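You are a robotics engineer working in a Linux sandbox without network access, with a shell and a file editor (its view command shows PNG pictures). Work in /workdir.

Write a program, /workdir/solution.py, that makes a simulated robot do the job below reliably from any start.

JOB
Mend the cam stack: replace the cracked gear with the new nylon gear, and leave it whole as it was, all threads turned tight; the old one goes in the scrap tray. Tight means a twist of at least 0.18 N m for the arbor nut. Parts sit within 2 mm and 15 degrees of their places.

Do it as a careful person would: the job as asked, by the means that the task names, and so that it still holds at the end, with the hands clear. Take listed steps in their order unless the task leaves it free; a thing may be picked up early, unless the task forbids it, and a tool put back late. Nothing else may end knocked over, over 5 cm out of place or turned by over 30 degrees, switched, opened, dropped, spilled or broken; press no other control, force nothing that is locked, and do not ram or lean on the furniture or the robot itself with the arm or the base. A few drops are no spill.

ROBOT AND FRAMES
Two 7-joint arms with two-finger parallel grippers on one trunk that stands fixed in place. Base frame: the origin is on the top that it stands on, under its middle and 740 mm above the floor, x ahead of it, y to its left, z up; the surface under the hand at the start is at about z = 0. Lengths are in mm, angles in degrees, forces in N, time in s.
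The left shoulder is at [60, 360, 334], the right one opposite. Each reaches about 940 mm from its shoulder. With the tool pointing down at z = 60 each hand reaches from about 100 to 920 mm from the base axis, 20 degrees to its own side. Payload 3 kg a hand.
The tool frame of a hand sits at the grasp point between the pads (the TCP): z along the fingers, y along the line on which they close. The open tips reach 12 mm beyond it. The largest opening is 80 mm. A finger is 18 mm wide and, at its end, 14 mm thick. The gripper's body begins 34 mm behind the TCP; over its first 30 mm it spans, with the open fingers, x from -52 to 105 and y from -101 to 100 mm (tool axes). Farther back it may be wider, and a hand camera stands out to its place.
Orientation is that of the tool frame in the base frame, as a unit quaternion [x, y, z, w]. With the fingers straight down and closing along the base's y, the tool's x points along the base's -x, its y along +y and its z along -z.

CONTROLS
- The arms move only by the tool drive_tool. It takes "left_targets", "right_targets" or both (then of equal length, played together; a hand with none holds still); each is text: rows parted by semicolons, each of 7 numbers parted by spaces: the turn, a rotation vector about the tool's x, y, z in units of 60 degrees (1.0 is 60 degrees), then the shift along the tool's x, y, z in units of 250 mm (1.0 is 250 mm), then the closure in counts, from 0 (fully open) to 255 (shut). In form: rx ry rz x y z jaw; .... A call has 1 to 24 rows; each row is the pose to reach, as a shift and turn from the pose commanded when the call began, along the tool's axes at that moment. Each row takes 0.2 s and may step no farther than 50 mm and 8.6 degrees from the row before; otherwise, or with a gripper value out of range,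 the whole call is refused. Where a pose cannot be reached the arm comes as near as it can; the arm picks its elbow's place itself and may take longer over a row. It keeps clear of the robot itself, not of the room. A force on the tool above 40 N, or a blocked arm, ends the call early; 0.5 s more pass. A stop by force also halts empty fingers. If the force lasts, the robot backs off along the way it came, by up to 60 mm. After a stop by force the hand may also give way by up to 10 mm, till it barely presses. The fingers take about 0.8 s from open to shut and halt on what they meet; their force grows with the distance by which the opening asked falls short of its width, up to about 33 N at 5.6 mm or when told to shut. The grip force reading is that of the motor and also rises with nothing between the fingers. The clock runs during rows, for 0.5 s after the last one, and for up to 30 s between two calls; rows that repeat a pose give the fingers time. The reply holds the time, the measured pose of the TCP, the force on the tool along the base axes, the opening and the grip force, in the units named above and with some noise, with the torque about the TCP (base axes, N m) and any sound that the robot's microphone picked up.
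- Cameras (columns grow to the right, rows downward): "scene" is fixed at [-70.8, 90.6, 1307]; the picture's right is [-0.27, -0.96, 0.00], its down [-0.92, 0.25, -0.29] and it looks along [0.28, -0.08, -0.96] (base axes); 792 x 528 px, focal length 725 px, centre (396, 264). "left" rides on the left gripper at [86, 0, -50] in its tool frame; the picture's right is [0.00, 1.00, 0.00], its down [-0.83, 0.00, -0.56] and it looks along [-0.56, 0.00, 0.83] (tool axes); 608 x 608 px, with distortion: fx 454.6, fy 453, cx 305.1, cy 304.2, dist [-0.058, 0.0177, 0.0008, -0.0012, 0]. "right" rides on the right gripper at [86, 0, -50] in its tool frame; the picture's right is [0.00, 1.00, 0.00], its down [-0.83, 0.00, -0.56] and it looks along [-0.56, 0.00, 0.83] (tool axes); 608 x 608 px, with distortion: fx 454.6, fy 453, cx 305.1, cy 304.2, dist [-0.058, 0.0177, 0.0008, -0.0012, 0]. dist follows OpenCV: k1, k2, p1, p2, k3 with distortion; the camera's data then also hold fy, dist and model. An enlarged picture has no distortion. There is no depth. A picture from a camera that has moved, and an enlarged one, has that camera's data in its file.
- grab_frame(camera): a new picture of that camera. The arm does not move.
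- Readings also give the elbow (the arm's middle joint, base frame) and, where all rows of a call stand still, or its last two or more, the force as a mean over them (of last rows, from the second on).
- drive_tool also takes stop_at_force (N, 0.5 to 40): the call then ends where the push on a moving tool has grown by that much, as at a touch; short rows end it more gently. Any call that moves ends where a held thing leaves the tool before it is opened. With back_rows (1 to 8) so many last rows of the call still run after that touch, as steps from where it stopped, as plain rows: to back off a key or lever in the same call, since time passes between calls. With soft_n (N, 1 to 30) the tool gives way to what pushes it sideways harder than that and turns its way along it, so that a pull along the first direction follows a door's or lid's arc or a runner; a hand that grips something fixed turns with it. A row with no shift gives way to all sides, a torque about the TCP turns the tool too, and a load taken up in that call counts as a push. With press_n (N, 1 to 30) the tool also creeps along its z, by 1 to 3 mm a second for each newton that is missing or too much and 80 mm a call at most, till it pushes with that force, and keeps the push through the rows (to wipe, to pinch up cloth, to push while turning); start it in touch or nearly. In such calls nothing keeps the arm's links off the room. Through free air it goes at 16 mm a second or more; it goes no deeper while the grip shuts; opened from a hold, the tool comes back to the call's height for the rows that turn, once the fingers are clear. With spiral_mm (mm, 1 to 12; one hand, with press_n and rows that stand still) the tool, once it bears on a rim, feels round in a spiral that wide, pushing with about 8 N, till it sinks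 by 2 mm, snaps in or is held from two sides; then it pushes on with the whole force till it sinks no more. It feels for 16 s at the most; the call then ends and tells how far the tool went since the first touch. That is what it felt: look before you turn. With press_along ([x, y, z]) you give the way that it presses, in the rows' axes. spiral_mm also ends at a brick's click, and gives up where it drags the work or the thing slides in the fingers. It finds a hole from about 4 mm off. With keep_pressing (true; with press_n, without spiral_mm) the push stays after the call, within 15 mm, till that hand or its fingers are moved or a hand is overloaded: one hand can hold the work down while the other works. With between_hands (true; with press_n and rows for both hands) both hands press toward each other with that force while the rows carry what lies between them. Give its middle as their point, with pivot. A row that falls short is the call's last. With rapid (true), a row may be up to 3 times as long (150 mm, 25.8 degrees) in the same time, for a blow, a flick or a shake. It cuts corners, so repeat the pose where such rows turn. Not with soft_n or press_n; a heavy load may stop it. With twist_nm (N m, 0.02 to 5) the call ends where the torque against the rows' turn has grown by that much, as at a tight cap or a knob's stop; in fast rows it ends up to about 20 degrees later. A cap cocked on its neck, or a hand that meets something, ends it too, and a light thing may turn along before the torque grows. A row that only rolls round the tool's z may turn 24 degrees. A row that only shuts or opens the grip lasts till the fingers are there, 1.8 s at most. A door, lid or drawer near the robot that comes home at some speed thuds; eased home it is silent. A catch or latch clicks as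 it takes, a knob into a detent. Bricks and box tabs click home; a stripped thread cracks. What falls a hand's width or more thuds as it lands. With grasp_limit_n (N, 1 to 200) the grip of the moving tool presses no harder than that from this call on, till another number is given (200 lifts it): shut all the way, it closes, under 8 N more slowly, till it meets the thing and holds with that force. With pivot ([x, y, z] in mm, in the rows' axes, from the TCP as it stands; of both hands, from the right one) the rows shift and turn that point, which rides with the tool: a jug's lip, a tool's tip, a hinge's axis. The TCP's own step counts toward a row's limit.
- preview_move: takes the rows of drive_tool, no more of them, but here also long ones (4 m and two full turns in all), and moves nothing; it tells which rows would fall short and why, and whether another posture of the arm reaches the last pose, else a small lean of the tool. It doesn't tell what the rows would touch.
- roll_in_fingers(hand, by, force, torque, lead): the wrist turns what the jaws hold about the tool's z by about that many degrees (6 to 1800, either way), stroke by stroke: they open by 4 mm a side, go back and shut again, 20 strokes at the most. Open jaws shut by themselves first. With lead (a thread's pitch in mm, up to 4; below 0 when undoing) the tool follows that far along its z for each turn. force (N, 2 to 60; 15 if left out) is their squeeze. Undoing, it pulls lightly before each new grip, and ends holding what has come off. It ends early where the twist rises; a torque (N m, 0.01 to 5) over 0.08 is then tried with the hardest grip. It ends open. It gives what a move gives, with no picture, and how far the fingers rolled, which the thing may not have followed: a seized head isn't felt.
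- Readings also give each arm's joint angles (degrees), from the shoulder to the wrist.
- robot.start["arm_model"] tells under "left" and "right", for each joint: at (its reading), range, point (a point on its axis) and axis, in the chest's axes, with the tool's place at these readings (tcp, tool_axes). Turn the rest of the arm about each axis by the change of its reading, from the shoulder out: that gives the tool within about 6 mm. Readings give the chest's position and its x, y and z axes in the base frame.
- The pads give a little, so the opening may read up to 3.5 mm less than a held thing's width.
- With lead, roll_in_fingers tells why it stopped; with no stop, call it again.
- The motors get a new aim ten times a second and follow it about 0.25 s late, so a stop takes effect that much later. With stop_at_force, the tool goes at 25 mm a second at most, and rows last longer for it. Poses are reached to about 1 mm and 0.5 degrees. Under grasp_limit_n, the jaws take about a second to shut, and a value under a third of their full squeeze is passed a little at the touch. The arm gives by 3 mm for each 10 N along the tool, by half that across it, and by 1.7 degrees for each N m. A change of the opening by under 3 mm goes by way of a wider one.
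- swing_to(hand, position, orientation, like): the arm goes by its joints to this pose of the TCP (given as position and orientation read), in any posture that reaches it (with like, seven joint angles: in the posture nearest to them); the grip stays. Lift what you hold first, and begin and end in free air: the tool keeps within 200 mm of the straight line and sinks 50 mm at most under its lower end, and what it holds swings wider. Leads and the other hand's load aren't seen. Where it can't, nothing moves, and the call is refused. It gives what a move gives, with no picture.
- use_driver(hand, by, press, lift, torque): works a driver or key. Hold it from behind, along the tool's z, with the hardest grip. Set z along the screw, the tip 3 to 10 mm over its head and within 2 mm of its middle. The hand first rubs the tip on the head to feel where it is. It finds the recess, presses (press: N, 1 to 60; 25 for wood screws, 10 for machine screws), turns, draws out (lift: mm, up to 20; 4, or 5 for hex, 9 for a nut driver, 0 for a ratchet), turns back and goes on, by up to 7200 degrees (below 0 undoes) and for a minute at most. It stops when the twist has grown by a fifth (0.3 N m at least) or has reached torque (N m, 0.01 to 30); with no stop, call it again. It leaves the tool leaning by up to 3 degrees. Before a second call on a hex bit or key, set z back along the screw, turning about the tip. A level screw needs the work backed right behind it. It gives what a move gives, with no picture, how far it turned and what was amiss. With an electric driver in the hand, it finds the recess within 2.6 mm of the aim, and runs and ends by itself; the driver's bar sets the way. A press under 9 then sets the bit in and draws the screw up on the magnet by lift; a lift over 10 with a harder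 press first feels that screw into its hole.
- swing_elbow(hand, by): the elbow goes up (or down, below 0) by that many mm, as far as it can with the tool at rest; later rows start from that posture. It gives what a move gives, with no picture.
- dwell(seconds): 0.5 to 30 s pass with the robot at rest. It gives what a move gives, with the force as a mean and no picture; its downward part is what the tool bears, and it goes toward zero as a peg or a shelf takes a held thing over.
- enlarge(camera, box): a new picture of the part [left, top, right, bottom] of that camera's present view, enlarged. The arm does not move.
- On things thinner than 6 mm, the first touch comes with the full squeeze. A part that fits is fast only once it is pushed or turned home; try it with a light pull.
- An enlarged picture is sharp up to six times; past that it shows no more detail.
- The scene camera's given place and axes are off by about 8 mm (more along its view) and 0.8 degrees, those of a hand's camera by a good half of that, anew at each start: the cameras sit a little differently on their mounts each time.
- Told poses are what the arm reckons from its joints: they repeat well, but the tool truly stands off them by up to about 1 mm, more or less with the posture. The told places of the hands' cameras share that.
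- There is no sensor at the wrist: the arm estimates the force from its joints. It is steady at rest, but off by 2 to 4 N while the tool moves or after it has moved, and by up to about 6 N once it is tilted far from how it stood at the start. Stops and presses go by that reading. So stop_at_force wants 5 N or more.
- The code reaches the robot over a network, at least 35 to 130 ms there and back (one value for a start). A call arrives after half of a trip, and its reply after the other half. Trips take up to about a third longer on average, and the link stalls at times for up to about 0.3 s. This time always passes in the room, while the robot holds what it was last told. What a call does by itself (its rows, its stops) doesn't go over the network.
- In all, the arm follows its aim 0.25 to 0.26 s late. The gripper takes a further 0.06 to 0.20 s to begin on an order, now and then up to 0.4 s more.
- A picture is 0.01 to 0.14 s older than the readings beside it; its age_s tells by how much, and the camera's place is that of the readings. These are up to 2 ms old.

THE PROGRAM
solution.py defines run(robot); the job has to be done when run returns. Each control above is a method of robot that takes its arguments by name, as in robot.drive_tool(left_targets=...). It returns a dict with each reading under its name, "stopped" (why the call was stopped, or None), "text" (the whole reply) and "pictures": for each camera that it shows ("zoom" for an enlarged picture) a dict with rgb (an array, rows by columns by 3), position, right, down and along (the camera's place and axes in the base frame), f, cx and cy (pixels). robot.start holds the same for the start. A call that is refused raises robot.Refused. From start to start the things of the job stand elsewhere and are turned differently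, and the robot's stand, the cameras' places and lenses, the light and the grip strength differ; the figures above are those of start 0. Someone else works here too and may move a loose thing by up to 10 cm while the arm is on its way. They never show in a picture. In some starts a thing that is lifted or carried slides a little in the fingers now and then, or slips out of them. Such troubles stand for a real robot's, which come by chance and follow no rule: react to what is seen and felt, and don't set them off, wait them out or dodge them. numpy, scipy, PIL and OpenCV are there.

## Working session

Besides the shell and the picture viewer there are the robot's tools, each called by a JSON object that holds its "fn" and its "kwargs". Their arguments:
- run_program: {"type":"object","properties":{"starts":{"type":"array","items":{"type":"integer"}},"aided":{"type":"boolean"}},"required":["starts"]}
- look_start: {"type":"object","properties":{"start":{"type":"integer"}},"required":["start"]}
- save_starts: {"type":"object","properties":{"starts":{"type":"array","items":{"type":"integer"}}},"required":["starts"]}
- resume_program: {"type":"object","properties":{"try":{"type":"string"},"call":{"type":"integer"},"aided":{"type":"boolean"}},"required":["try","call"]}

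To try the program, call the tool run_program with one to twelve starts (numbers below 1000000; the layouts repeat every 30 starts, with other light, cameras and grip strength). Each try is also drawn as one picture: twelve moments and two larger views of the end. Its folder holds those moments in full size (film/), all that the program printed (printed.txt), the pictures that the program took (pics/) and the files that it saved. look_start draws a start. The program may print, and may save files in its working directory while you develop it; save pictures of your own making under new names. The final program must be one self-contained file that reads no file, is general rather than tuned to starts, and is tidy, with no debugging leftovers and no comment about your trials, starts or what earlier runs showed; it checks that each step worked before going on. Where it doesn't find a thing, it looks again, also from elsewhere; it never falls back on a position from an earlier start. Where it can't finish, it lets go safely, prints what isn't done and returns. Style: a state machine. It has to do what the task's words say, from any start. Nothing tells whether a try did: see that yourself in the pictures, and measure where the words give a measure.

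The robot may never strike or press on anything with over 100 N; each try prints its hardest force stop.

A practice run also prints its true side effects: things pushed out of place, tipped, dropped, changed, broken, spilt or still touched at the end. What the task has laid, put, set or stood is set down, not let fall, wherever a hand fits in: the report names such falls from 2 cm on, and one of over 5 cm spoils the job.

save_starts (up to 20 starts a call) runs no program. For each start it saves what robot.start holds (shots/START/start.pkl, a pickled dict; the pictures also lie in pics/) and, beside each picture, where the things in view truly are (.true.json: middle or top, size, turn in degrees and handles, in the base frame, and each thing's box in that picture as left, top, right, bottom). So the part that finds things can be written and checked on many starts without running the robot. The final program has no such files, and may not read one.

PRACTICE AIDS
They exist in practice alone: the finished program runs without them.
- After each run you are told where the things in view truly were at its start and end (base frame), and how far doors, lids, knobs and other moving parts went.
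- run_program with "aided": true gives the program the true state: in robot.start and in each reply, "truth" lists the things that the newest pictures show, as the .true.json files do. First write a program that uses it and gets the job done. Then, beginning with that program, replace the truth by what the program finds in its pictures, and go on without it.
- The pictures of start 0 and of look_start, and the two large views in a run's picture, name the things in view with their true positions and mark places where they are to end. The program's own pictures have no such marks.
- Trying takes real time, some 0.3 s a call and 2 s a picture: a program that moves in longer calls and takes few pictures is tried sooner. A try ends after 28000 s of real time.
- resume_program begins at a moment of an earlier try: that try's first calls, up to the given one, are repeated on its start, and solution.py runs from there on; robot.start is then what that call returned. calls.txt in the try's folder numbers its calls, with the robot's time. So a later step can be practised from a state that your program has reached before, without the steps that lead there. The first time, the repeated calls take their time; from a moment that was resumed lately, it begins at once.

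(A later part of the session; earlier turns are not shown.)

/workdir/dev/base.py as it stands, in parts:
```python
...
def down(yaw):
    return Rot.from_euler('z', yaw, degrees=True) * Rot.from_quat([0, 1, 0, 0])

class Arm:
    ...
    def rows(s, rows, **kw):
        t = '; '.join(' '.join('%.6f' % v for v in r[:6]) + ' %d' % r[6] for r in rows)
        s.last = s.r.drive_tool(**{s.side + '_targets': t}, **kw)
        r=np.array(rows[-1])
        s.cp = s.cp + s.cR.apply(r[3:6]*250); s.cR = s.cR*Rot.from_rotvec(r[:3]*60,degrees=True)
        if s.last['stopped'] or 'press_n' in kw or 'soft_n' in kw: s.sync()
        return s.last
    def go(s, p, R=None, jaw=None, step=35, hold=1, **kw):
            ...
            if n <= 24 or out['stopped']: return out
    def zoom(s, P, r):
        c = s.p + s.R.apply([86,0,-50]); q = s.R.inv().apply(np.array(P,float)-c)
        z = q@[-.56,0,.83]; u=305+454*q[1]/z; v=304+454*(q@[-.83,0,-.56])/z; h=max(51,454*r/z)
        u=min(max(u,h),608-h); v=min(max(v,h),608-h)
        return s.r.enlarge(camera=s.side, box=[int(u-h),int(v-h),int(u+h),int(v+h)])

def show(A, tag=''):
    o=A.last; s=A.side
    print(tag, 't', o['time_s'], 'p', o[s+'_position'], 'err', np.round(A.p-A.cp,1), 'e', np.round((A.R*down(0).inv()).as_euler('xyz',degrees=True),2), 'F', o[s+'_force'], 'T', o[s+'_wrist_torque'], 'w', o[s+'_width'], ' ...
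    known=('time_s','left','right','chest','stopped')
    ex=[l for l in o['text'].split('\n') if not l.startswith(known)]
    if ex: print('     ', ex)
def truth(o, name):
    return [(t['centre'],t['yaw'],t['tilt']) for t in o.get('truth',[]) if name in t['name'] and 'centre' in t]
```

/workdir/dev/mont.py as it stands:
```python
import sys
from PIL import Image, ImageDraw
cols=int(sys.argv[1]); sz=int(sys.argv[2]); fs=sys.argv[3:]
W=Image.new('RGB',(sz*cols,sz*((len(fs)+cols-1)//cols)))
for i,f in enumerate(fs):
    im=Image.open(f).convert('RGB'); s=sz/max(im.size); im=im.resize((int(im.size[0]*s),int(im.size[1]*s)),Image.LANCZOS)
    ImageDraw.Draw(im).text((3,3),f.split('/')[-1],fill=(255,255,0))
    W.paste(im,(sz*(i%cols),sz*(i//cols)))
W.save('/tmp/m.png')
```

```bash
cd /workdir/runs/004_start0; head -60 printed.txt | cut -c1-260
```

```text
 t 207.3 p [269.2, 19.1, 160.2] err [-0.4  0.1  0. ] e [ -1.17  -0.92 -67.56] F [0.1, -0.6, 0.3] T [0.11, 0.1, -0.07] w 27.4 g 32.4 stop None
 t 209.3 p [244.2, 74.9, 160.0] err [ 24.2 -55.1   0. ] e [ -0.59  -0.42 -34.08] F [1.6, -0.8, 1.9] T [0.07, 0.13, -0.14] w 27.4 g 32.9 stop None
 t 210.9 p [244.8, 74.4, 45.6] err [ 24.8 -55.6  10.6] e [ -0.9   -2.55 -33.95] F [3.6, -2.0, 26.8] T [-0.88, -0.59, 0.08] w 27.4 g 33.4 stop None
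still t 212.5 p [244.8, 74.5, 45.4] err [ 24.8 -55.5  10.4] e [ -0.9   -2.55 -33.81] F [2.8, -1.1, 26.8] T [-0.89, -0.63, 0.11] w 27.4 g 32.7 stop None
still t 214.1 p [244.8, 74.6, 45.3] err [ 24.8 -55.4  10.3] e [ -1.04  -2.47 -33.8 ] F [3.0, -0.8, 26.5] T [-0.88, -0.62, 0.14] w 27.4 g 32.8 stop None
still t 215.6 p [244.8, 74.6, 45.3] err [ 24.8 -55.4  10.3] e [ -1.04  -2.47 -33.8 ] F [2.9, -0.5, 26.5] T [-0.87, -0.61, 0.15] w 27.4 g 33.0 stop None
dwell t 219.2 p [244.7, 74.7, 45.2] err [ 24.7 -55.3  10.2] e [ -1.05  -2.47 -33.69] F [3.1, -0.3, 26.9] T [-0.89, -0.59, 0.1] w 27.4 g 33.2 stop None
time_s: 219.2
left_position: [449.5, 420.3, 379.2]
left_orientation: [-0.001, 1.0, -0.001, 0.002]
left_force: [-0.8, 0.6, 0.5]
left_mean force: [-0.8, 0.66, 0.51]
left_wrist_torque: [-0.01, -0.07, 0.09]
left_width: 79.9
left_gripper_force: 0.2
left_joint angles: [1.8, -29.5, -9.3, 140.6, -4.7, 68.5, -4.5]
left_elbow: [-23.9, 375.9, 649.1]
right_position: [244.7, 74.7, 45.2]
right_orientation: [0.29, 0.957, -0.015, 0.018]
right_force: [3.1, -0.3, 26.9]
right_mean force: [3.04, -0.45, 26.66]
right_wrist_torque: [-0.89, -0.59, 0.1]
right_width: 27.4
right_gripper_force: 33.2
right_joint angles: [-13.7, 80.5, 76.5, 133.1, -92.6, 76.4, -207.5]
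right_elbow: [385.0, -357.0, 367.1]
chest position: [-0.1, 0.1, 334.0]
chest axes: [[1.0, 0.0, 0.0002], [0.0, 1.0, 0.0], [-0.0002, 0.0, 1.0]]
x+ t 220.4 p [244.7, 74.7, 45.2] err [ 24.4 -55.3  10.2] e [ -1.05  -2.47 -33.69] F [3.2, -0.2, 26.6] T [-0.92, -0.57, 0.12] w 27.4 g 32.2 stop None
x+ t 221.6 p [244.8, 74.7, 45.1] err [ 24.2 -55.3  10.1] e [ -1.01  -2.58 -33.84] F [2.0, 1.8, 26.1] T [-0.96, -0.6, 0.07] w 27.4 g 33.1 stop None
x+ t 222.8 p [244.8, 74.7, 45.1] err [ 23.9 -55.3  10.1] e [ -1.01  -2.58 -33.84] F [1.8, 2.0, 25.8] T [-0.99, -0.63, 0.07] w 27.4 g 33.4 stop None
x+ t 223.9 p [244.9, 74.7, 45.1] err [ 23.7 -55.3  10.1] e [ -1.01  -2.58 -33.84] F [1.6, 1.5, 25.9] T [-0.95, -0.65, 0.05] w 27.4 g 33.2 stop None
x+ t 225.1 p [245.0, 74.5, 45.1] err [ 23.5 -55.5  10.1] e [ -1.05  -2.84 -33.83] F [-2.0, 2.1, 25.5] T [-0.96, -0.85, -0.04] w 27.4 g 32.7 stop None
x+ t 226.3 p [245.0, 74.4, 45.1] err [ 23.2 -55.6  10.1] e [ -1.05  -2.84 -33.83] F [-2.1, 2.3, 25.3] T [-1.01, -0.89, -0.04] w 27.4 g 32.7 stop None
x- t 227.5 p [245.1, 74.4, 45.1] err [ 23.6 -55.6  10.1] e [ -1.05  -2.84 -33.83] F [-2.0, 2.5, 25.3] T [-1.01, -0.87, -0.03] w 27.4 g 33.1 stop None
x- t 228.7 p [244.8, 74.4, 45.3] err [ 23.6 -55.6  10.3] e [ -1.01  -2.58 -33.69] F [-0.9, 1.6, 24.3] T [-0.83, -0.75, 0.02] w 27.4 g 32.9 stop None
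x- t 229.8 p [244.8, 74.3, 45.2] err [ 23.9 -55.7  10.2] e [ -1.01  -2.58 -33.69] F [-0.2, 0.8, 26.2] T [-0.86, -0.77, 0.02] w 27.4 g 32.7 stop None
x- t 231.0 p [244.8, 74.3, 45.2] err [ 24.2 -55.7  10.2] e [ -1.01  -2.58 -33.69] F [-0.1, 1.1, 26.1] T [-0.88, -0.77, 0.03] w 27.4 g 32.9 stop None
x- t 232.2 p [244.8, 74.3, 45.2] err [ 24.5 -55.7  10.2] e [ -1.01  -2.58 -33.69] F [-0.2, 0.9, 26.3] T [-0.87, -0.78, 0.01] w 27.4 g 32.9 stop None
x- t 233.4 p [244.6, 74.3, 45.2] err [ 24.6 -55.7  10.2] e [ -1.13  -2.61 -33.58] F [1.9, 0.1, 27.3] T [-0.83, -0.68, 0.1] w 27.4 g 32.9 stop None
set t 234.5 p [245.3, 75.0, 45.6] err [0. 0. 0.] e [ -1.17  -2.87 -33.47] F [2.2, -1.0, 5.6] T [-0.01, 0.03, 0.08] w 27.4 g 32.9 stop stopped in row 3 (right hand): the force on the tool changed by as much as was asked; the commanded pose now lies on the row's
still t 235.7 p [245.3, 75.0, 45.6] err [0. 0. 0.] e [ -1.17  -2.87 -33.47] F [2.1, -0.7, 4.9] T [0.04, 0.07, 0.08] w 27.4 g 32.9 stop None
open t 237.7 p [245.4, 74.8, 45.6] err [ 0.1 -0.2  0. ] e [ -1.33  -3.15 -33.46] F [0.7, -0.5, 2.5] T [0.04, 0.13, 0.03] w 48.4 g 0.0 stop None
[([245.0, 74.0, 35.0], 52.0, 0)]
at t 245.4 p [250.1, 55.2, 97.3] err [-18.9  36.2  -0.5] e [ -0.94  -2.81 -34.2 ] F [-0.4, -1.3, 0.9] T [0.17, 0.1, 0.07] w 67.1 g 0.1 stop None
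grip t 247.8 p [250.1, 55.1, 97.2] err [-18.9  36.1  -0.6] e [ -0.94  -2.81 -34.2 ] F [-0.5, -1.3, 1.2] T [0.17, 0.09, 0.07] w 0.0 g 24.5 stop None
lift t 250.3 p [250.1, 55.1, 134.6] err [-18.9  36.1  -0.4] e [ -0.94  -2.81 -34.2 ] F [-1.0, -2.0, 0.6] T [0.17, 0.03, -0.11] w 0.0 g 24.8 stop None
[([268.0, 18.0, 57.0], -88.0, 0), ([268.0, 18.0, 68.0], -88.0, 0), ([268.0, 18.0, 79.0], -88.0, 0), ([268.0, 18.0, 90.0], -88.0, 0)] [([268.0, 18.0, 42.0], -88.0, 0)] [([269.0, 18.0, 59.0], -89.0, 0)]
set t 254.3 p [203.9, 255.6, 135.1] err [-16.1  35.6 117.1] e [ -0.94  -2.81 -34.2 ] F [0.5, -1.9, 1.5] T [0.29, 0.09, -0.01] w 0.0 g 24.2 stop None
at t 264.3 p [250.1, 53.8, 153.1] err [-18.9  34.8  66.3] e [ -0.94  -2.81 -34.2 ] F [0.7, -0.5, 4.2] T [0.06, 0.09, -0.03] w 67.8 g 0.0 stop None
grip t 266.3 p [250.1, 53.8, 153.1] err [-18.9  34.8  66.3] e [ -0.94  -2.81 -34.2 ] F [0.6, -0.3, 4.1] T [0.04, 0.11, -0.04] w 0.0 g 23.2 stop None
lift t 269.1 p [250.2, 53.5, 201.5] err [-18.8  34.5  66.5] e [ -0.94  -2.81 -34.2 ] F [0.6, -1.1, -0.7] T [0.06, -0.03, -0.19] w 0.0 g 22.5 stop None
[([268.0, 18.0, 57.0], -88.0, 0), ([268.0, 18.0, 68.0], -88.0, 0), ([268.0, 18.0, 79.0], -88.0, 0), ([268.0, 18.0, 90.0], -88.0, 0)] [([268.0, 18.0, 42.0], -88.0, 0)] [([269.0, 18.0, 59.0], -89.0, 0)]
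set t 275.4 p [261.3, 72.4, 85.7] err [-68.7 -57.6  67.7] e [ -0.85  -3.03 -35.03] F [-0.4, -0.7, 3.0] T [0.05, 0.06, 0.04] w 0.0 g 22.5 stop None
at t 285.4 p [196.5, -37.0, 142.5] err [-72.5 -56.   66.7] e [ -0.85  -3.03 -35.03] F [1.3, 1.5, 3.2] T [-0.17, 0.19, -0.05] w 67.2 g 0.0 stop None
grip t 287.6 p [196.4, -37.0, 142.4] err [-72.6 -56.   66.6] e [ -0.85  -3.03 -34.89] F [1.6, 1.5, 3.0] T [-0.16, 0.24, -0.07] w 0.0 g 24.8 stop None
lift t 290.9 p [196.5, -37.8, 202.1] err [-72.5 -56.8  67.1] e [ -0.74  -3.   -35.04] F [1.4, -2.0, 1.6] T [0.07, 0.27, -0.13] w 0.0 g 24.7 stop None
[([268.0, 18.0, 57.0], -88.0, 0), ([268.0, 18.0, 68.0], -88.0, 0), ([268.0, 18.0, 79.0], -88.0, 0), ([268.0, 18.0, 90.0], -88.0, 0)] [([268.0, 18.0, 42.0], -88.0, 0)] [([269.0, 18.0, 59.0], -89.0, 0)]
set t 298.2 p [259.3, 152.4, 85.5] err [-70.7 -67.6  67.5] e [ -0.61  -2.97 -35.77] F [0.8, -0.1, 1.0] T [0.02, 0.0, -0.06] w 0.0 g 24.7 stop None
at t 308.8 p [191.2, -46.8, 131.8] err [-77.8 -65.8  67. ] e [ -0.72  -3.   -35.76] F [-0.3, -0.2, 2.2] T [-0.02, 0.09, 0.05] w 67.2 g 0.1 stop None
```

```bash
cd /workdir; python3 - <<'EOF'
s=open('dev/base.py').read()
s=s.replace("""    def zoom(s""","""    def turn(s, p, yaw):
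        sg = 1 if s.side=='right' else -1
        sh = np.array([60,-360*sg]); az=lambda q: math.degrees(math.atan2(q[1]-sh[1],q[0]-sh[0]))
        y0=(s.cR*down(0).inv()).as_euler('xyz',degrees=True)[2]
        q7=s.last[s.side+'_joint angles'][6]
        d=min(((yaw-y0)%360+k for k in (-360,0)), key=lambda d: abs(q7+sg*(az(p)-az(s.cp)-d)+45))
        if abs(d)>170: s.go((s.cp+np.array(p))/2, down(y0+d/2), hold=0)
        return s.go(p, down(yaw))
    def zoom(s""")
s=s.replace("if s.last['stopped'] or","if s.last['stopped'] or np.linalg.norm(s.p-s.cp)>12 or")
s=s.replace("known=('time_s','left','right','chest','stopped')","known=('time_s','left_','right_','chest','stopped','left joints','right joints')")
open('dev/base.py','w').write(s)
t=open('solution.py').read(); t=t[t.index('def run'):]
t=t.replace("A.go([220,130,160], down(0)); show(A)","print(A.last['text']); A.turn([220,130,160], 0); show(A); print(A.last['right_joint angles'],A.last['right_elbow']); A.last=robot.swing_elbow(hand='right',by=200); show(A);print(A.last['right_joint angles'],A.last['right_elbow'])").replace("    print(A.last['text'])\n","")
open('solution.py','w').write(s+t)
EOF
```

```text
(no output)
```

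{"fn": "resume_program", "kwargs": {"try": "003_start0", "call": 19, "aided": true}}

```text
start 0: the program ran to its end; ended at 355 s after 104 calls; force stops 2, the hardest at 40 N; side effects: cams base was pushed out of place; picture: runs/005_start0/film.png
truly, at the start (base frame, mm): nylon gear middle [370.0, 26.0, 20.0], turned 106.0 degrees; pattern cam middle [270.0, 20.0, 56.0], turned -90.0 degrees; pattern cam middle [270.0, 20.0, 67.0], turned -90.0 degrees; pattern cam middle [270.0, 20.0, 78.0], turned -90.0 degrees; pattern cam middle [270.0, 20.0, 89.0], turned -90.0 degrees; arbor nut middle [270.0, 20.0, 102.0], turned -90.0 degrees; cracked gear middle [270.0, 20.0, 42.0], turned -90.0 degrees; cams scrap top [345.0, -155.0, 15.0], turned -90.0 degrees; cam stack leaflet middle [565.0, 20.0, 133.0], turned -90.0 degrees; cam stack job board middle [295.0, 20.0, 6.0], turned -90.0 degrees; scrap tray middle [345.0, -155.0, 20.0], turned -90.0 degrees; cam arbor holder middle [270.0, 20.0, 59.0], turned -90.0 degrees
truly, at the end (base frame, mm): nylon gear middle [370.0, 26.0, 20.0], turned 106.0 degrees; pattern cam middle [216.0, -101.0, 57.0], turned -103.0 degrees; pattern cam middle [330.0, 220.0, 17.0], turned -89.0 degrees; pattern cam middle [330.0, 130.0, 17.0], turned -89.0 degrees; pattern cam middle [220.0, 220.0, 17.0], turned -89.0 degrees; arbor nut middle [219.0, 129.0, 19.0], turned 85.0 degrees; cracked gear middle [216.0, -101.0, 42.0], turned -87.0 degrees; cams scrap top [345.0, -152.0, 15.0], turned -90.0 degrees; cam stack job board middle [295.0, 20.0, 6.0], turned -90.0 degrees; cam arbor holder middle [216.0, -101.0, 59.0], turned -87.0 degrees; scrap tray middle [345.0, -152.0, 20.0], turned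 -90.0 degrees; cam stack leaflet middle [565.0, 20.0, 133.0], turned -90.0 degrees
e force on the tool changed by as much as was asked; the commanded pose now lies on the row's line, as far along as the tool got
at t 316.8 p [269.7, 18.9, 73.6] err [0. 0. 0.] e [ 0.11  0.   -0.11] F [-0.6, -0.7, 1.4] T [0.12, 0.02, -0.02] w 67.9 g 0.1 stop stopped in row 9 (right hand): the force on the tool passed its limit at 40 N (the readings are from after the stop); the commanded pose is now the measured one
      ['stops so far: 1, the hardest at 40 N']
grip t 318.6 p [269.8, 18.9, 73.2] err [ 0.1  0.  -0.4] e [ 0.11  0.   -0.11] F [0.1, 0.6, 2.1] T [0.02, 0.13, 0.02] w 45.5 g 32.8 stop None
      ['stops so far: 1, the hardest at 40 N']
lift t 320.4 p [269.7, 19.1, 97.4] err [0. 0. 0.] e [ 0.   -0.11 -0.11] F [-0.3, -5.4, 7.4] T [0.49, 0.1, -0.07] w 11.8 g 33.7 stop stopped in row 6 (right hand): the held thing left the tool; the commanded pose is now the measured one
      ['stops so far: 1, the hardest at 40 N']
[([268.0, 19.0, 57.0], -106.0, 0), ([330.0, 130.0, 17.0], -89.0, 0), ([220.0, 220.0, 17.0], -89.0, 0)] [([269.0, 19.0, 42.0], -89.0, 0)] [([269.0, 19.0, 59.0], -89.0, 0)]
set t 325.2 p [219.0, -100.7, 95.5] err [0. 0. 0.] e [ 0.    0.   -0.11] F [0.4, -1.7, -13.0] T [0.11, 0.04, 0.09] w 11.8 g 33.2 stop stopped in row 3 (right hand): the force on the tool changed by as much as was asked; the commanded pose now lies on the row's line, as far along as the tool got
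      ['stops so far: 2, the hardest at 40 N']
at t 336.3 p [268.8, 19.1, 47.8] err [-0.2  0.1 -0.7] e [-0.11 -0.11 -0.23] F [-0.1, -0.4, 3.6] T [0.01, -0.11, 0.09] w 67.3 g 0.1 stop None
      ['stops so far: 2, the hardest at 40 N']
grip t 338.2 p [268.8, 19.1, 47.8] err [-0.2  0.1 -0.7] e [-0.11 -0.11 -0.23] F [0.3, -0.7, 3.9] T [0.02, -0.05, 0.1] w 0.0 g 24.7 stop None
      ['stops so far: 2, the hardest at 40 N']
lift t 342.7 p [268.4, 19.4, 133.8] err [-0.6  0.4 -1.2] e [-0.11 -0.11 -0.23] F [1.4, -2.7, 1.1] T [0.15, 0.22, -0.09] w 0.0 g 24.1 stop None
      ['stops so far: 2, the hardest at 40 N']
[([330.0, 130.0, 17.0], -89.0, 0), ([220.0, 220.0, 17.0], -89.0, 0)] [([216.0, -101.0, 42.0], -87.0, 0)] [([216.0, -101.0, 59.0], -87.0, 0)]
set t 348.7 p [344.7, -154.7, 27.8] err [0. 0. 0.] e [-0.11 -0.11 -0.23] F [0.6, -1.7, 1.6] T [0.07, 0.05, 0.01] w 0.0 g 23.9 stop stopped in row 10 (right hand): the force on the tool changed by as much as was asked; the commanded pose now lies on the row's line, as far along as the tool got
      ['stops so far: 2, the hardest at 40 N']
```

```bash
cd /workdir/runs/005_start0; head -62 printed.txt | grep -v ^left| cut -c1-360
```

```text
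 t 207.3 p [269.2, 19.1, 160.2] err [-0.4  0.1  0. ] e [ -1.17  -0.92 -67.56] F [0.1, -0.6, 0.3] T [0.11, 0.1, -0.07] w 27.4 g 32.4 stop None
time_s: 207.3
right_position: [269.2, 19.1, 160.2]
right_orientation: [0.556, 0.831, -0.013, 0.001]
right_force: [0.1, -0.6, 0.3]
right_wrist_torque: [0.11, 0.1, -0.07]
right_width: 27.4
right_gripper_force: 32.4
right_joint angles: [-31.8, 35.2, 89.0, 145.2, -50.4, 48.7, -195.7]
right_elbow: [259.1, -387.1, 591.0]
right joints allow a turn about the tool's z of: [340.0, -20.0]
chest position: [0.0, 0.1, 334.0]
chest axes: [[1.0, 0.0, 0.0], [0.0, 1.0, 0.0], [0.0, 0.0, 1.0]]
 t 216.2 p [220.4, 130.3, 159.8] err [ 0.4  0.3 -0.2] e [0.   0.11 0.46] F [2.4, -1.6, 1.8] T [0.1, 0.18, -0.13] w 27.4 g 33.4 stop None
[33.8, 12.9, 37.5, 133.9, -13.0, 36.5, 80.6] [144.0, -244.0, 628.1]
 t 217.1 p [220.4, 130.2, 159.6] err [ 0.4  0.2 -0.4] e [0.   0.11 0.  ] F [2.3, -1.8, 1.9] T [0.13, 0.17, -0.12] w 27.4 g 33.4 stop None
      ['right hand out of reach, approached as far as the arm can: row 1']
[33.8, 12.9, 37.4, 133.9, -13.0, 36.5, 81.1] [144.0, -244.0, 628.1]
 t 218.7 p [220.1, 129.8, 34.5] err [ 0.1 -0.2 -0.5] e [0.   0.11 0.  ] F [1.8, -1.5, 2.6] T [0.04, 0.16, -0.04] w 27.4 g 32.9 stop None
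still t 220.3 p [220.2, 129.8, 34.6] err [ 0.2 -0.2 -0.4] e [0.   0.11 0.  ] F [1.7, -1.5, 2.9] T [0.04, 0.17, -0.06] w 27.4 g 32.7 stop None
still t 221.9 p [220.2, 129.8, 34.6] err [ 0.2 -0.2 -0.4] e [0.   0.11 0.  ] F [1.4, -1.4, 2.8] T [0.04, 0.14, -0.05] w 27.4 g 32.6 stop None
still t 223.4 p [220.2, 129.8, 34.6] err [ 0.2 -0.2 -0.4] e [0.   0.11 0.  ] F [1.1, -1.8, 2.6] T [0.07, 0.08, -0.06] w 27.4 g 32.8 stop None
dwell t 227.0 p [220.2, 129.8, 34.6] err [ 0.2 -0.2 -0.4] e [0.   0.11 0.  ] F [1.1, -1.4, 2.1] T [0.04, 0.07, -0.02] w 27.4 g 33.7 stop None
x+ t 228.2 p [220.2, 129.8, 34.6] err [-0.1 -0.2 -0.4] e [0.   0.11 0.  ] F [0.9, -1.6, 2.5] T [0.07, 0.07, -0.04] w 27.4 g 32.9 stop None
x+ t 229.4 p [220.9, 129.6, 35.2] err [ 0.3 -0.4  0.2] e [0.   0.11 0.  ] F [0.2, -0.7, 1.5] T [-0.07, 0.02, -0.07] w 27.4 g 33.2 stop None
x+ t 230.6 p [220.9, 129.6, 35.2] err [-0.  -0.4  0.2] e [0.   0.11 0.  ] F [0.3, -0.8, 1.6] T [-0.04, 0.0, -0.08] w 27.4 g 32.8 stop None
x+ t 231.7 p [220.9, 129.6, 35.2] err [-0.3 -0.4  0.2] e [0.   0.11 0.  ] F [0.3, -0.8, 1.5] T [-0.03, 0.02, -0.08] w 27.4 g 33.1 stop None
x+ t 232.9 p [220.9, 129.6, 35.2] err [-0.6 -0.4  0.2] e [0.   0.11 0.  ] F [0.2, -0.8, 1.9] T [-0.03, 0.02, -0.09] w 27.4 g 33.0 stop None
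x+ t 234.1 p [222.0, 130.1, 35.0] err [0.2 0.1 0. ] e [0.   0.11 0.  ] F [0.0, -1.0, 1.4] T [0.0, -0.09, -0.08] w 27.4 g 32.9 stop None
x- t 235.3 p [222.0, 130.1, 35.0] err [0.5 0.1 0. ] e [0.   0.11 0.  ] F [0.4, -1.4, 1.1] T [0.05, -0.04, -0.09] w 27.4 g 33.0 stop None
x- t 236.4 p [220.9, 130.4, 34.9] err [-0.3  0.4 -0.1] e [0.   0.11 0.  ] F [0.3, -0.5, 1.2] T [-0.01, -0.03, -0.09] w 27.4 g 32.7 stop None
x- t 237.6 p [221.0, 130.4, 34.9] err [ 0.1  0.4 -0.1] e [0.   0.11 0.  ] F [0.7, 0.1, 1.1] T [-0.09, 0.01, -0.07] w 27.4 g 33.1 stop None
x- t 238.8 p [221.0, 130.4, 34.9] err [ 0.4  0.4 -0.1] e [0.   0.11 0.  ] F [0.8, -0.3, 1.5] T [-0.05, 0.02, -0.07] w 27.4 g 32.7 stop None
x- t 240.0 p [219.8, 129.7, 34.7] err [-0.5 -0.3 -0.3] e [0.   0.11 0.  ] F [1.1, -0.4, -0.2] T [0.01, 0.09, -0.1] w 27.4 g 33.0 stop None
x- t 241.2 p [219.8, 129.6, 34.7] err [-0.2 -0.4 -0.3] e [0.   0.11 0.  ] F [0.9, -0.3, -0.2] T [0.02, 0.06, -0.11] w 27.4 g 33.2 stop None
set t 244.3 p [220.1, 129.7, 24.5] err [0. 0. 0.] e [0.   0.11 0.  ] F [-0.1, -2.7, 2.1] T [0.34, -0.08, 0.1] w 27.4 g 33.4 stop stopped in row 13 (right hand): the force on the tool changed by as much as was asked; the commanded pose now lies on the row's line, as far along as the tool got
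still t 245.5 p [220.1, 129.7, 24.5] err [0. 0. 0.] e [0.   0.11 0.  ] F [-0.2, -2.5, 2.0] T [0.33, -0.07, 0.1] w 27.4 g 33.1 stop None
open t 247.1 p [220.1, 129.7, 24.4] err [ 0.   0.  -0.1] e [0.   0.11 0.  ] F [-0.1, -2.5, 1.8] T [0.33, -0.06, 0.08] w 48.4 g 0.1 stop None
[([219.0, 129.0, 19.0], 85.0, 0)]
at t 254.9 p [268.8, 19.5, 97.4] err [-0.2  0.5 -0.4] e [-0.    0.11 -0.11] F [-0.6, -1.2, 2.6] T [0.06, -0.16, -0.06] w 67.1 g 0.1 stop None
grip t 256.9 p [268.8, 19.5, 97.3] err [-0.2  0.5 -0.5] e [-0.    0.11 -0.11] F [-0.8, -1.0, 2.4] T [0.04, -0.19, -0.03] w 45.9 g 32.5 stop None
lift t 259.3 p [268.6, 19.1, 134.8] err [-0.4  0.1 -0.2] e [-0.    0.11 -0.11] F [1.2, -0.7, -0.3] T [0.11, 0.01, -0.23] w 45.9 g 32.6 stop None
[([269.0, 19.0, 57.0], -89.0, 0), ([269.0, 19.0, 68.0], -89.0, 0), ([269.0, 19.0, 79.0], -89.0, 0), ([269.0, 19.0, 127.0], -89.0, 0)] [([269.0, 19.0, 42.0], -89.0, 0)] [([269.0, 19.0, 59.0], -89.0, 0)]
set t 265.8 p [219.7, 220.6, 24.3] err [0. 0. 0.] e [ 0.11  0.11 -0.11] F [0.8, -0.6, 2.7] T [0.09, -0.04, -0.02] w 45.9 g 32.7 stop stopped in row 12 (right hand): the force on the tool changed by as much as was asked; the commanded pose now lies on the row's line, as far along as the tool got
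at t 275.4 p [269.3, 18.7, 87.0] err [ 0.3 -0.3  0.2] e [ 0.11  0.11 -0.11] F [1.0, -1.3, 1.7] T [0.09, 0.11, 0.01] w 67.9 g 0.1 stop None
grip t 277.0 p [269.4, 18.9, 87.1] err [ 0.4 -0.1  0.3] e [ 0.11  0.11 -0.11] F [1.3, -1.4, 1.5] T [0.08, 0.15, 0.03] w 45.9 g 32.8 stop None
lift t 279.9 p [269.4, 19.1, 136.2] err [0.4 0.1 1.2] e [ 0.11  0.11 -0.11] F [0.9, -1.8, -1.8] T [0.14, 0.07, -0.14] w 45.9 g 32.8 stop None
[([269.0, 19.0, 57.0], -89.0, 0), ([269.0, 19.0, 68.0], -89.0, 0), ([269.0, 19.0, 127.0], -89.0, 0), ([220.0, 220.0, 17.0], -89.0, 0)] [([269.0, 19.0, 42.0], -89.0, 0)] [([269.0, 19.0, 59.0], -89.0, 0)]
set t 286.1 p [330.7, 130.2, 25.2] err [0. 0. 0.] e [ 0.11  0.11 -0.11] F [0.1, 0.7, 3.0] T [-0.18, 0.03, -0.02] w 45.9 g 32.5 stop stopped in row 13 (right hand): the force on the tool changed by as much as was asked; the commanded pose now lies on the row's line, as far along as the tool got
at t 295.6 p [268.9, 18.9, 76.5] err [-0.1 -0.1  0.7] e [ 0.11  0.11 -0.11] F [0.5, -0.1, 1.9] T [0.02, 0.02, 0.02] w 67.9 g 0.0 stop None
grip t 297.4 p [268.9, 18.9, 76.5] err [-0.1 -0.1  0.7] e [ 0.11  0.11 -0.11] F [0.6, 0.0, 1.4] T [0.01, 0.03, 0.02] w 45.9 g 32.3 stop None
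lift t 300.6 p [268.5, 18.8, 135.1] err [-0.5 -0.2  0.1] e [ 0.11  0.11 -0.11] F [-0.4, -0.5, -0.1] T [-0.03, 0.04, -0.17] w 45.9 g 33.1 stop None
[([269.0, 19.0, 57.0], -89.0, 0), ([269.0, 18.0, 126.0], -89.0, 0), ([330.0, 130.0, 17.0], -89.0, 0), ([220.0, 220.0, 17.0], -89.0, 0)] [([269.0, 19.0, 42.0], -89.0, 0)] [([269.0, 19.0, 59.0], -89.0, 0)]
set t 307.2 p [329.4, 219.9, 25.7] err [0. 0. 0.] e [ 0.11  0.   -0.11] F [0.1, -1.1, 3.2] T [0.09, 0.07, 0.03] w 45.9 g 32.8 stop stopped in row 12 (right hand): the force on the tool changed by as much as was asked; the commanded pose now lies on the row's line, as far along as the tool got
```

```bash
cd /workdir/runs/005_start0/pics; ls *zoom.png; python3 /workdir/dev/mont.py 4 480 $(ls *zoom.png | tail -12 | head -8); grep -n . ../calls.txt | sed -n '68,84p'
```

```text
056_zoom.png
059_zoom.png
072_zoom.png
075_zoom.png
088_zoom.png
092_zoom.png
105_zoom.png
108_zoom.png
121_zoom.png
124_zoom.png
137_zoom.png
140_zoom.png
68:68 279.9 s drive_tool
69:69 279.9 s grab_frame
70:70 281.5 s drive_tool
71:71 282.9 s drive_tool
72:72 286.1 s drive_tool
73:73 287.6 s drive_tool
74:74 288.8 s drive_tool
75:75 288.9 s enlarge
76:76 290.1 s drive_tool
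77:77 291.7 s drive_tool
78:78 291.9 s enlarge
79:79 292.9 s drive_tool
80:80 295.6 s drive_tool
81:81 297.4 s drive_tool
82:82 297.5 s grab_frame
83:83 300.6 s drive_tool
84:84 300.7 s grab_frame
```

View /tmp/m.png

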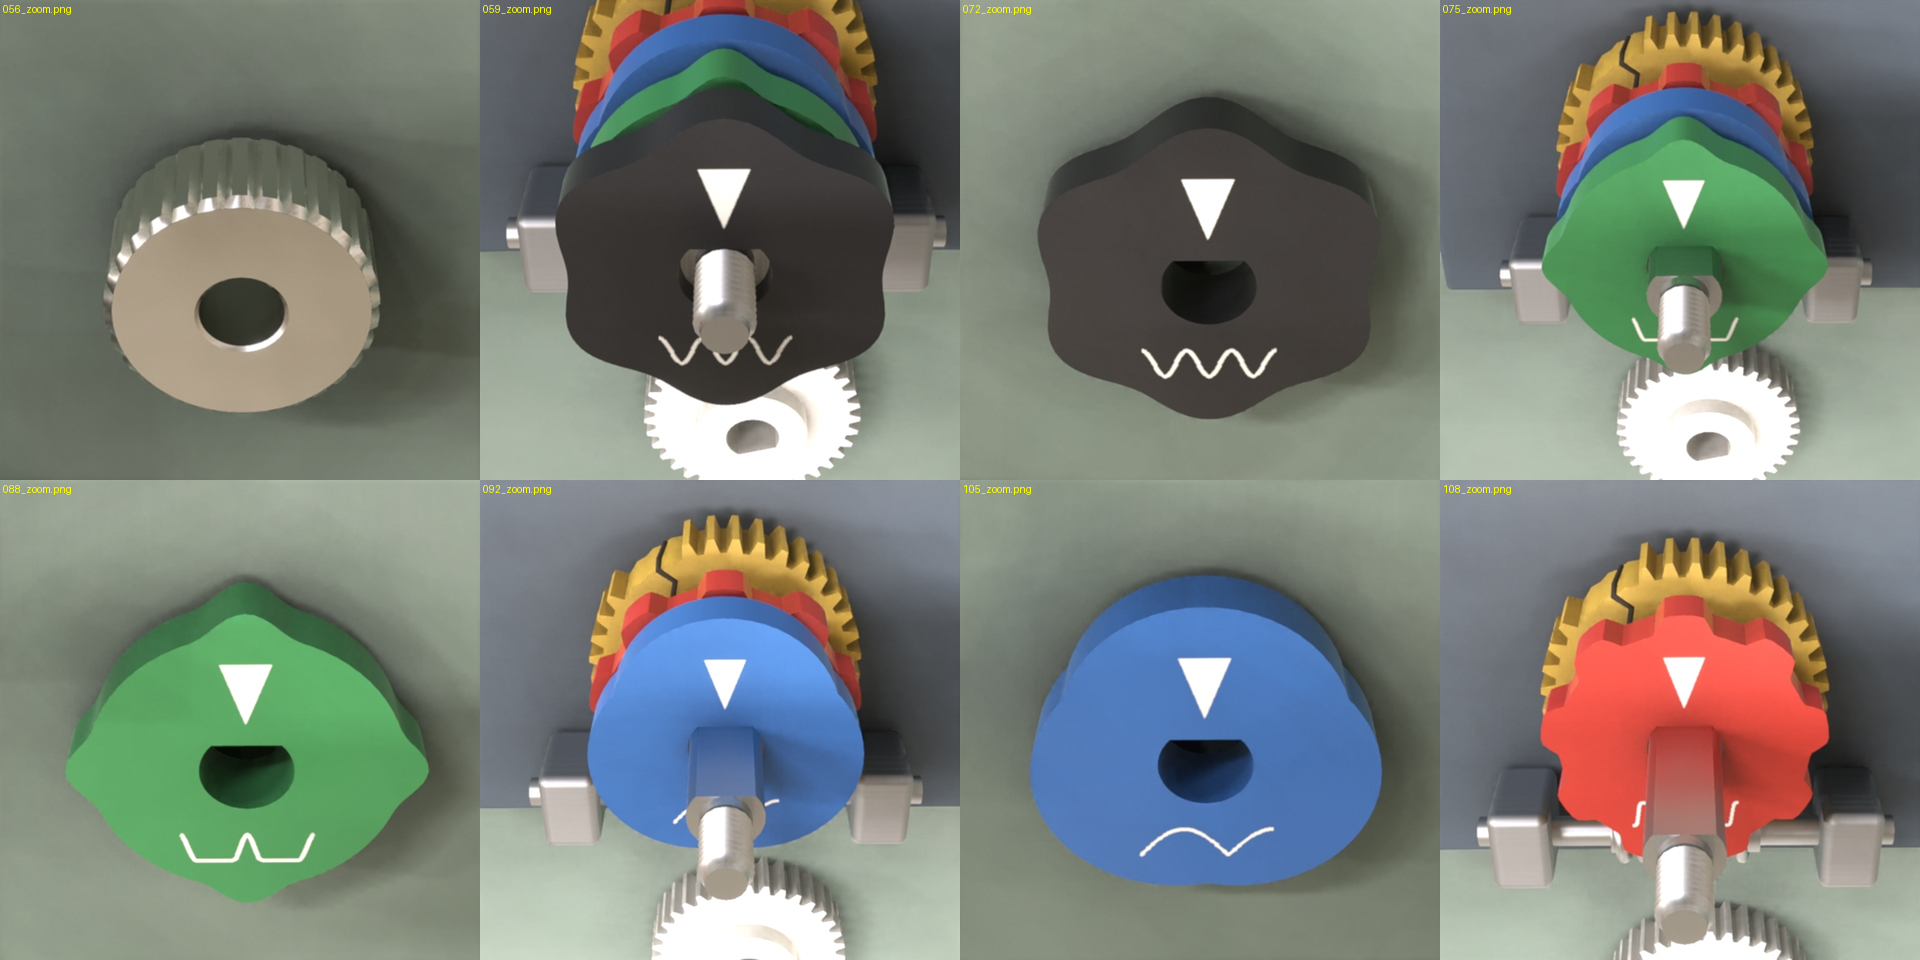

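```bash
cd /workdir; sed -n '88,98p' runs/005_start0/calls.txt; cat >> dev/base.py <<'EOF'
def tilt(yaw, pitch):
    return Rot.from_euler('z', yaw, degrees=True) * Rot.from_euler('y', -pitch, degrees=True) * Rot.from_quat([0, 1, 0, 0])
EOF
cat dev/base.py > solution.py; cat >> solution.py <<'EOF'
def run(robot):
    A = Arm(robot,'right',40); L=Arm(robot,'left')
    J=lambda A: print(A.last[A.side+'_joint angles'],A.last[A.side+'_elbow'])
    A.go([269,19,160],tilt(0,45)); show(A); J(A)
    robot.grab_frame(camera='right')
    L.turn([300,330,250],-90); show(L); J(L)
    L.go([200,330,100],tilt(-100,35)); show(L); J(L)
    robot.grab_frame(camera='left')
    A.go([269,19,110]); show(A); J(A)
    A.go([269,19,61],step=3,stop_at_force=8); show(A); J(A)
    robot.grab_frame(camera='left');robot.grab_frame(camera='right');robot.grab_frame(camera='scene')
    L.zoom([240,19,100],130)
    A.go(None,jaw=255,hold=3); show(A,'grip')
    robot.grab_frame(camera='right')
    A.go([269,19,135],step=5,stop_at_force=15); show(A,'lift')
    o=robot.grab_frame(camera='right'); print(truth(o,'pattern'),truth(o,'cracked'),truth(o,'holder'))
    A.zoom([269,19,135],30)
    L.go([300,330,250],down(-90))
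    A.go([330,-50,200],down(0))
    L.turn([200,100,300],-160); show(L); J(L)
    robot.grab_frame(camera='left')
EOF
python3 - <<'EOF'
import pickle,numpy as np
def ray(c,u,v): 
    d=c['along']+c['right']*(u-c['cx'])/c['f']+c['down']*(v-c['cy'])/c['f']; return c['position'],d
c=pickle.load(open('/workdir/shots/0/start.pkl','rb'))['pictures']['scene']
for uv in [(414,377),(441,371),(436,418),(484,490)]:
    o,d=ray(c,*uv)
    print([np.round(o+d*(z-o[2])/d[2]) for z in (0,70,100,600)])
EOF
```

```text
88 308.8 s drive_tool
89 310.0 s drive_tool
90 310.1 s enlarge
91 311.2 s drive_tool
92 313.4 s drive_tool
93 313.5 s enlarge
94 314.5 s drive_tool
95 316.8 s drive_tool
96 318.6 s drive_tool
97 318.6 s grab_frame
98 320.4 s drive_tool
[array([101.,  10.,   0.]), array([92., 14., 70.]), array([ 88.,  16., 100.]), array([ 22.,  47., 600.])]
[array([ 98., -40.,   0.]), array([ 89., -33.,  70.]), array([ 85., -30., 100.]), array([ 21.,  20., 600.])]
[array([21., -8.,  0.]), array([16., -3., 70.]), array([ 14.,  -0., 100.]), array([-21.,  37., 600.])]
[array([-118.,  -53.,    0.]), array([-115.,  -46.,   70.]), array([-114.,  -42.,  100.]), array([-96.,  13., 600.])]
```

{"fn": "resume_program", "kwargs": {"try": "005_start0", "call": 92, "aided": true}}

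```text
start 0: the program ran to its end; ended at 340 s after 21 calls; force stops 0; side effects: cams red is still touched; picture: runs/006_start0/film.png
truly, at the start (base frame, mm): nylon gear middle [370.0, 26.0, 20.0], turned 106.0 degrees; pattern cam middle [270.0, 20.0, 56.0], turned -90.0 degrees; pattern cam middle [270.0, 20.0, 67.0], turned -90.0 degrees; pattern cam middle [270.0, 20.0, 78.0], turned -90.0 degrees; pattern cam middle [270.0, 20.0, 89.0], turned -90.0 degrees; arbor nut middle [270.0, 20.0, 102.0], turned -90.0 degrees; cracked gear middle [270.0, 20.0, 42.0], turned -90.0 degrees; cams scrap top [345.0, -155.0, 15.0], turned -90.0 degrees; cam stack leaflet middle [565.0, 20.0, 133.0], turned -90.0 degrees; cam stack job board middle [295.0, 20.0, 6.0], turned -90.0 degrees; scrap tray middle [345.0, -155.0, 20.0], turned -90.0 degrees; cam arbor holder middle [270.0, 20.0, 59.0], turned -90.0 degrees
truly, at the end (base frame, mm): nylon gear middle [370.0, 26.0, 20.0], turned 106.0 degrees; pattern cam middle [281.0, 1.0, 148.0], turned -89.0 degrees; pattern cam middle [330.0, 220.0, 17.0], turned -89.0 degrees; pattern cam middle [330.0, 130.0, 17.0], turned -89.0 degrees; pattern cam middle [220.0, 220.0, 17.0], turned -89.0 degrees; arbor nut middle [219.0, 129.0, 19.0], turned 85.0 degrees; cracked gear middle [269.0, 19.0, 42.0], turned -89.0 degrees; cams scrap top [345.0, -155.0, 15.0], turned -90.0 degrees; cam arbor holder middle [269.0, 19.0, 59.0], turned -89.0 degrees; cam stack job board middle [295.0, 20.0, 6.0], turned -90.0 degrees; scrap tray middle [345.0, -155.0, 20.0], turned -90.0 degrees; cam stack leaflet middle [565.0, 20.0, 133.0], turned -90.0 degrees
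 ['left hand out of reach, approached as far as the arm can: row 1 (row 1: joint 2, 4 at its end (1 is at the shoulder); short by 11.0 mm and 2.0 degrees)', 'the left forearm leant on something, up to 44 N', 'hardest press of base, trunk or arm so far: 48 N', 'stops so far: 2']
[44.6, -70.9, -43.3, 174.1, -42.2, 75.3, -49.0] [-98.9, 596.0, 494.0]
 t 324.3 p [269.2, 19.4, 154.5] err [0. 0. 0.] e [ -0.42 -45.03   0.42] F [0.4, -1.1, -0.1] T [0.02, 0.02, 0.14] w 67.9 g 0.0 stop stopped in row 2 (left hand): the arm was blocked (forearm on something outside); the commanded pose is now the measured one
      ['the left forearm leant on something, up to 95 N', 'hardest press of base, trunk or arm so far: 91 N', 'stops so far: 3']
[-18.0, -32.8, 91.3, 155.7, -42.9, 15.9, 117.5] [-79.0, -228.0, 599.0]
 t 331.5 p [269.1, 18.7, 71.8] err [ 0.1 -0.3 10.8] e [ -0.42 -45.03   0.42] F [0.5, -1.4, 2.8] T [-0.04, 0.1, 0.18] w 67.9 g 0.0 stop None
      ["right hand out of reach, approached as far as the arm can: row 6 (row 6: the arm would meet the robot's body; short by 5.0 mm and 0.0 degrees)", 'the left forearm leant on something, up to 12 N', 'hardest press of base, trunk or arm so far: 91 N', 'stops so far: 3']
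[-31.1, -51.1, 115.4, 155.0, -5.7, 1.4, 99.7] [-131.0, -158.1, 505.0]
grip t 333.6 p [268.9, 18.8, 71.8] err [-0.1 -0.2 10.8] e [ -0.42 -45.03   0.42] F [0.4, -1.0, 2.7] T [0.0, 0.11, 0.13] w 45.6 g 33.1 stop None
      ['the left forearm leant on something, up to 11 N', 'hardest press of base, trunk or arm so far: 91 N', 'stops so far: 3']
lift t 337.4 p [269.2, 18.5, 145.7] err [ 0.2 -0.5 10.7] e [ -0.42 -45.03   0.42] F [1.6, -0.9, 0.3] T [-0.04, 0.1, -0.01] w 45.6 g 32.8 stop None
      ['the left forearm leant on something, up to 15 N', 'hardest press of base, trunk or arm so far: 91 N', 'stops so far: 3']
[([269.0, 18.0, 130.0], -89.0, 0), ([330.0, 220.0, 17.0], -89.0, 0), ([330.0, 130.0, 17.0], -89.0, 0), ([220.0, 220.0, 17.0], -89.0, 0)] [([269.0, 19.0, 42.0], -89.0, 0)] [([269.0, 19.0, 59.0], -89.0, 0)]
 t 340.3 p [295.8, 331.0, 245.1] err [0. 0. 0.] e [ -0.32   0.81 -89.68] F [0.8, 0.1, -0.3] T [0.17, 0.14, 0.06] w 79.9 g 0.1 stop stopped in row 1 (left hand): the arm was blocked (forearm on something outside); the commanded pose is now the measured one
      ['the left forearm leant on something, up to 47 N', 'hardest press of base, trunk or arm so far: 120 N', 'stops so far: 6']
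[44.6, -70.9, -43.3, 174.6, -42.6, 75.6, -48.8] [-99.1, 596.0, 493.9]
```

```bash
cd /workdir/runs/006_start0; head -12 printed.txt | cut -c1-360; ls pics/*.png; cd pics; python3 /workdir/dev/mont.py 3 608 $(ls *.png | tail -10)
```

```text
 t 315.8 p [268.8, 18.8, 159.9] err [-0.2 -0.2 -0.1] e [ -0.57 -45.03   0.49] F [0.2, -1.6, 0.8] T [0.0, -0.01, 0.15] w 67.9 g 0.0 stop None
[-16.3, -31.5, 89.3, 155.8, -44.3, 17.3, 117.9] [-74.1, -235.1, 603.9]
 t 321.3 p [298.9, 330.5, 248.7] err [0. 0. 0.] e [  0.     0.16 -89.51] F [-0.3, 0.9, -0.4] T [0.11, 0.09, 0.08] w 79.9 g 0.1 stop stopped in row 13 (left hand): the arm was blocked (forearm on something outside); the commanded pose is now the measured one
      ['the left forearm leant on something, up to 48 N', 'hardest press of base, trunk or arm so far: 48 N', 'stops so far: 1']
[44.6, -70.9, -43.3, 174.1, -42.2, 75.2, -49.1] [-98.9, 596.0, 494.0]
 t 322.4 p [298.5, 330.8, 248.4] err [0. 0. 0.] e [  0.     0.16 -89.51] F [0.0, 0.5, -1.1] T [0.15, 0.1, 0.1] w 79.9 g 0.1 stop stopped in row 1 (left hand): the arm was blocked (forearm on something outside); the commanded pose is now the measured one
      ['left hand out of reach, approached as far as the arm can: row 1 (row 1: joint 2, 4 at its end (1 is at the shoulder); short by 11.0 mm and 2.0 degrees)', 'the left forearm leant on something, up to 44 N', 'hardest press of base, trunk or arm so far: 48 N', 'stops so far: 2']
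[44.6, -70.9, -43.3, 174.1, -42.2, 75.3, -49.0] [-98.9, 596.0, 494.0]
 t 324.3 p [269.2, 19.4, 154.5] err [0. 0. 0.] e [ -0.42 -45.03   0.42] F [0.4, -1.1, -0.1] T [0.02, 0.02, 0.14] w 67.9 g 0.0 stop stopped in row 2 (left hand): the arm was blocked (forearm on something outside); the commanded pose is now the measured one
      ['the left forearm leant on something, up to 95 N', 'hardest press of base, trunk or arm so far: 91 N', 'stops so far: 3']
[-18.0, -32.8, 91.3, 155.7, -42.9, 15.9, 117.5] [-79.0, -228.0, 599.0]
 t 331.5 p [269.1, 18.7, 71.8] err [ 0.1 -0.3 10.8] e [ -0.42 -45.03   0.42] F [0.5, -1.4, 2.8] T [-0.04, 0.1, 0.18] w 67.9 g 0.0 stop None
pics/110_right.png
pics/113_left.png
pics/118_left.png
pics/119_right.png
pics/120_scene.png
pics/121_zoom.png
pics/123_right.png
pics/125_right.png
pics/126_zoom.png
pics/130_left.png
```

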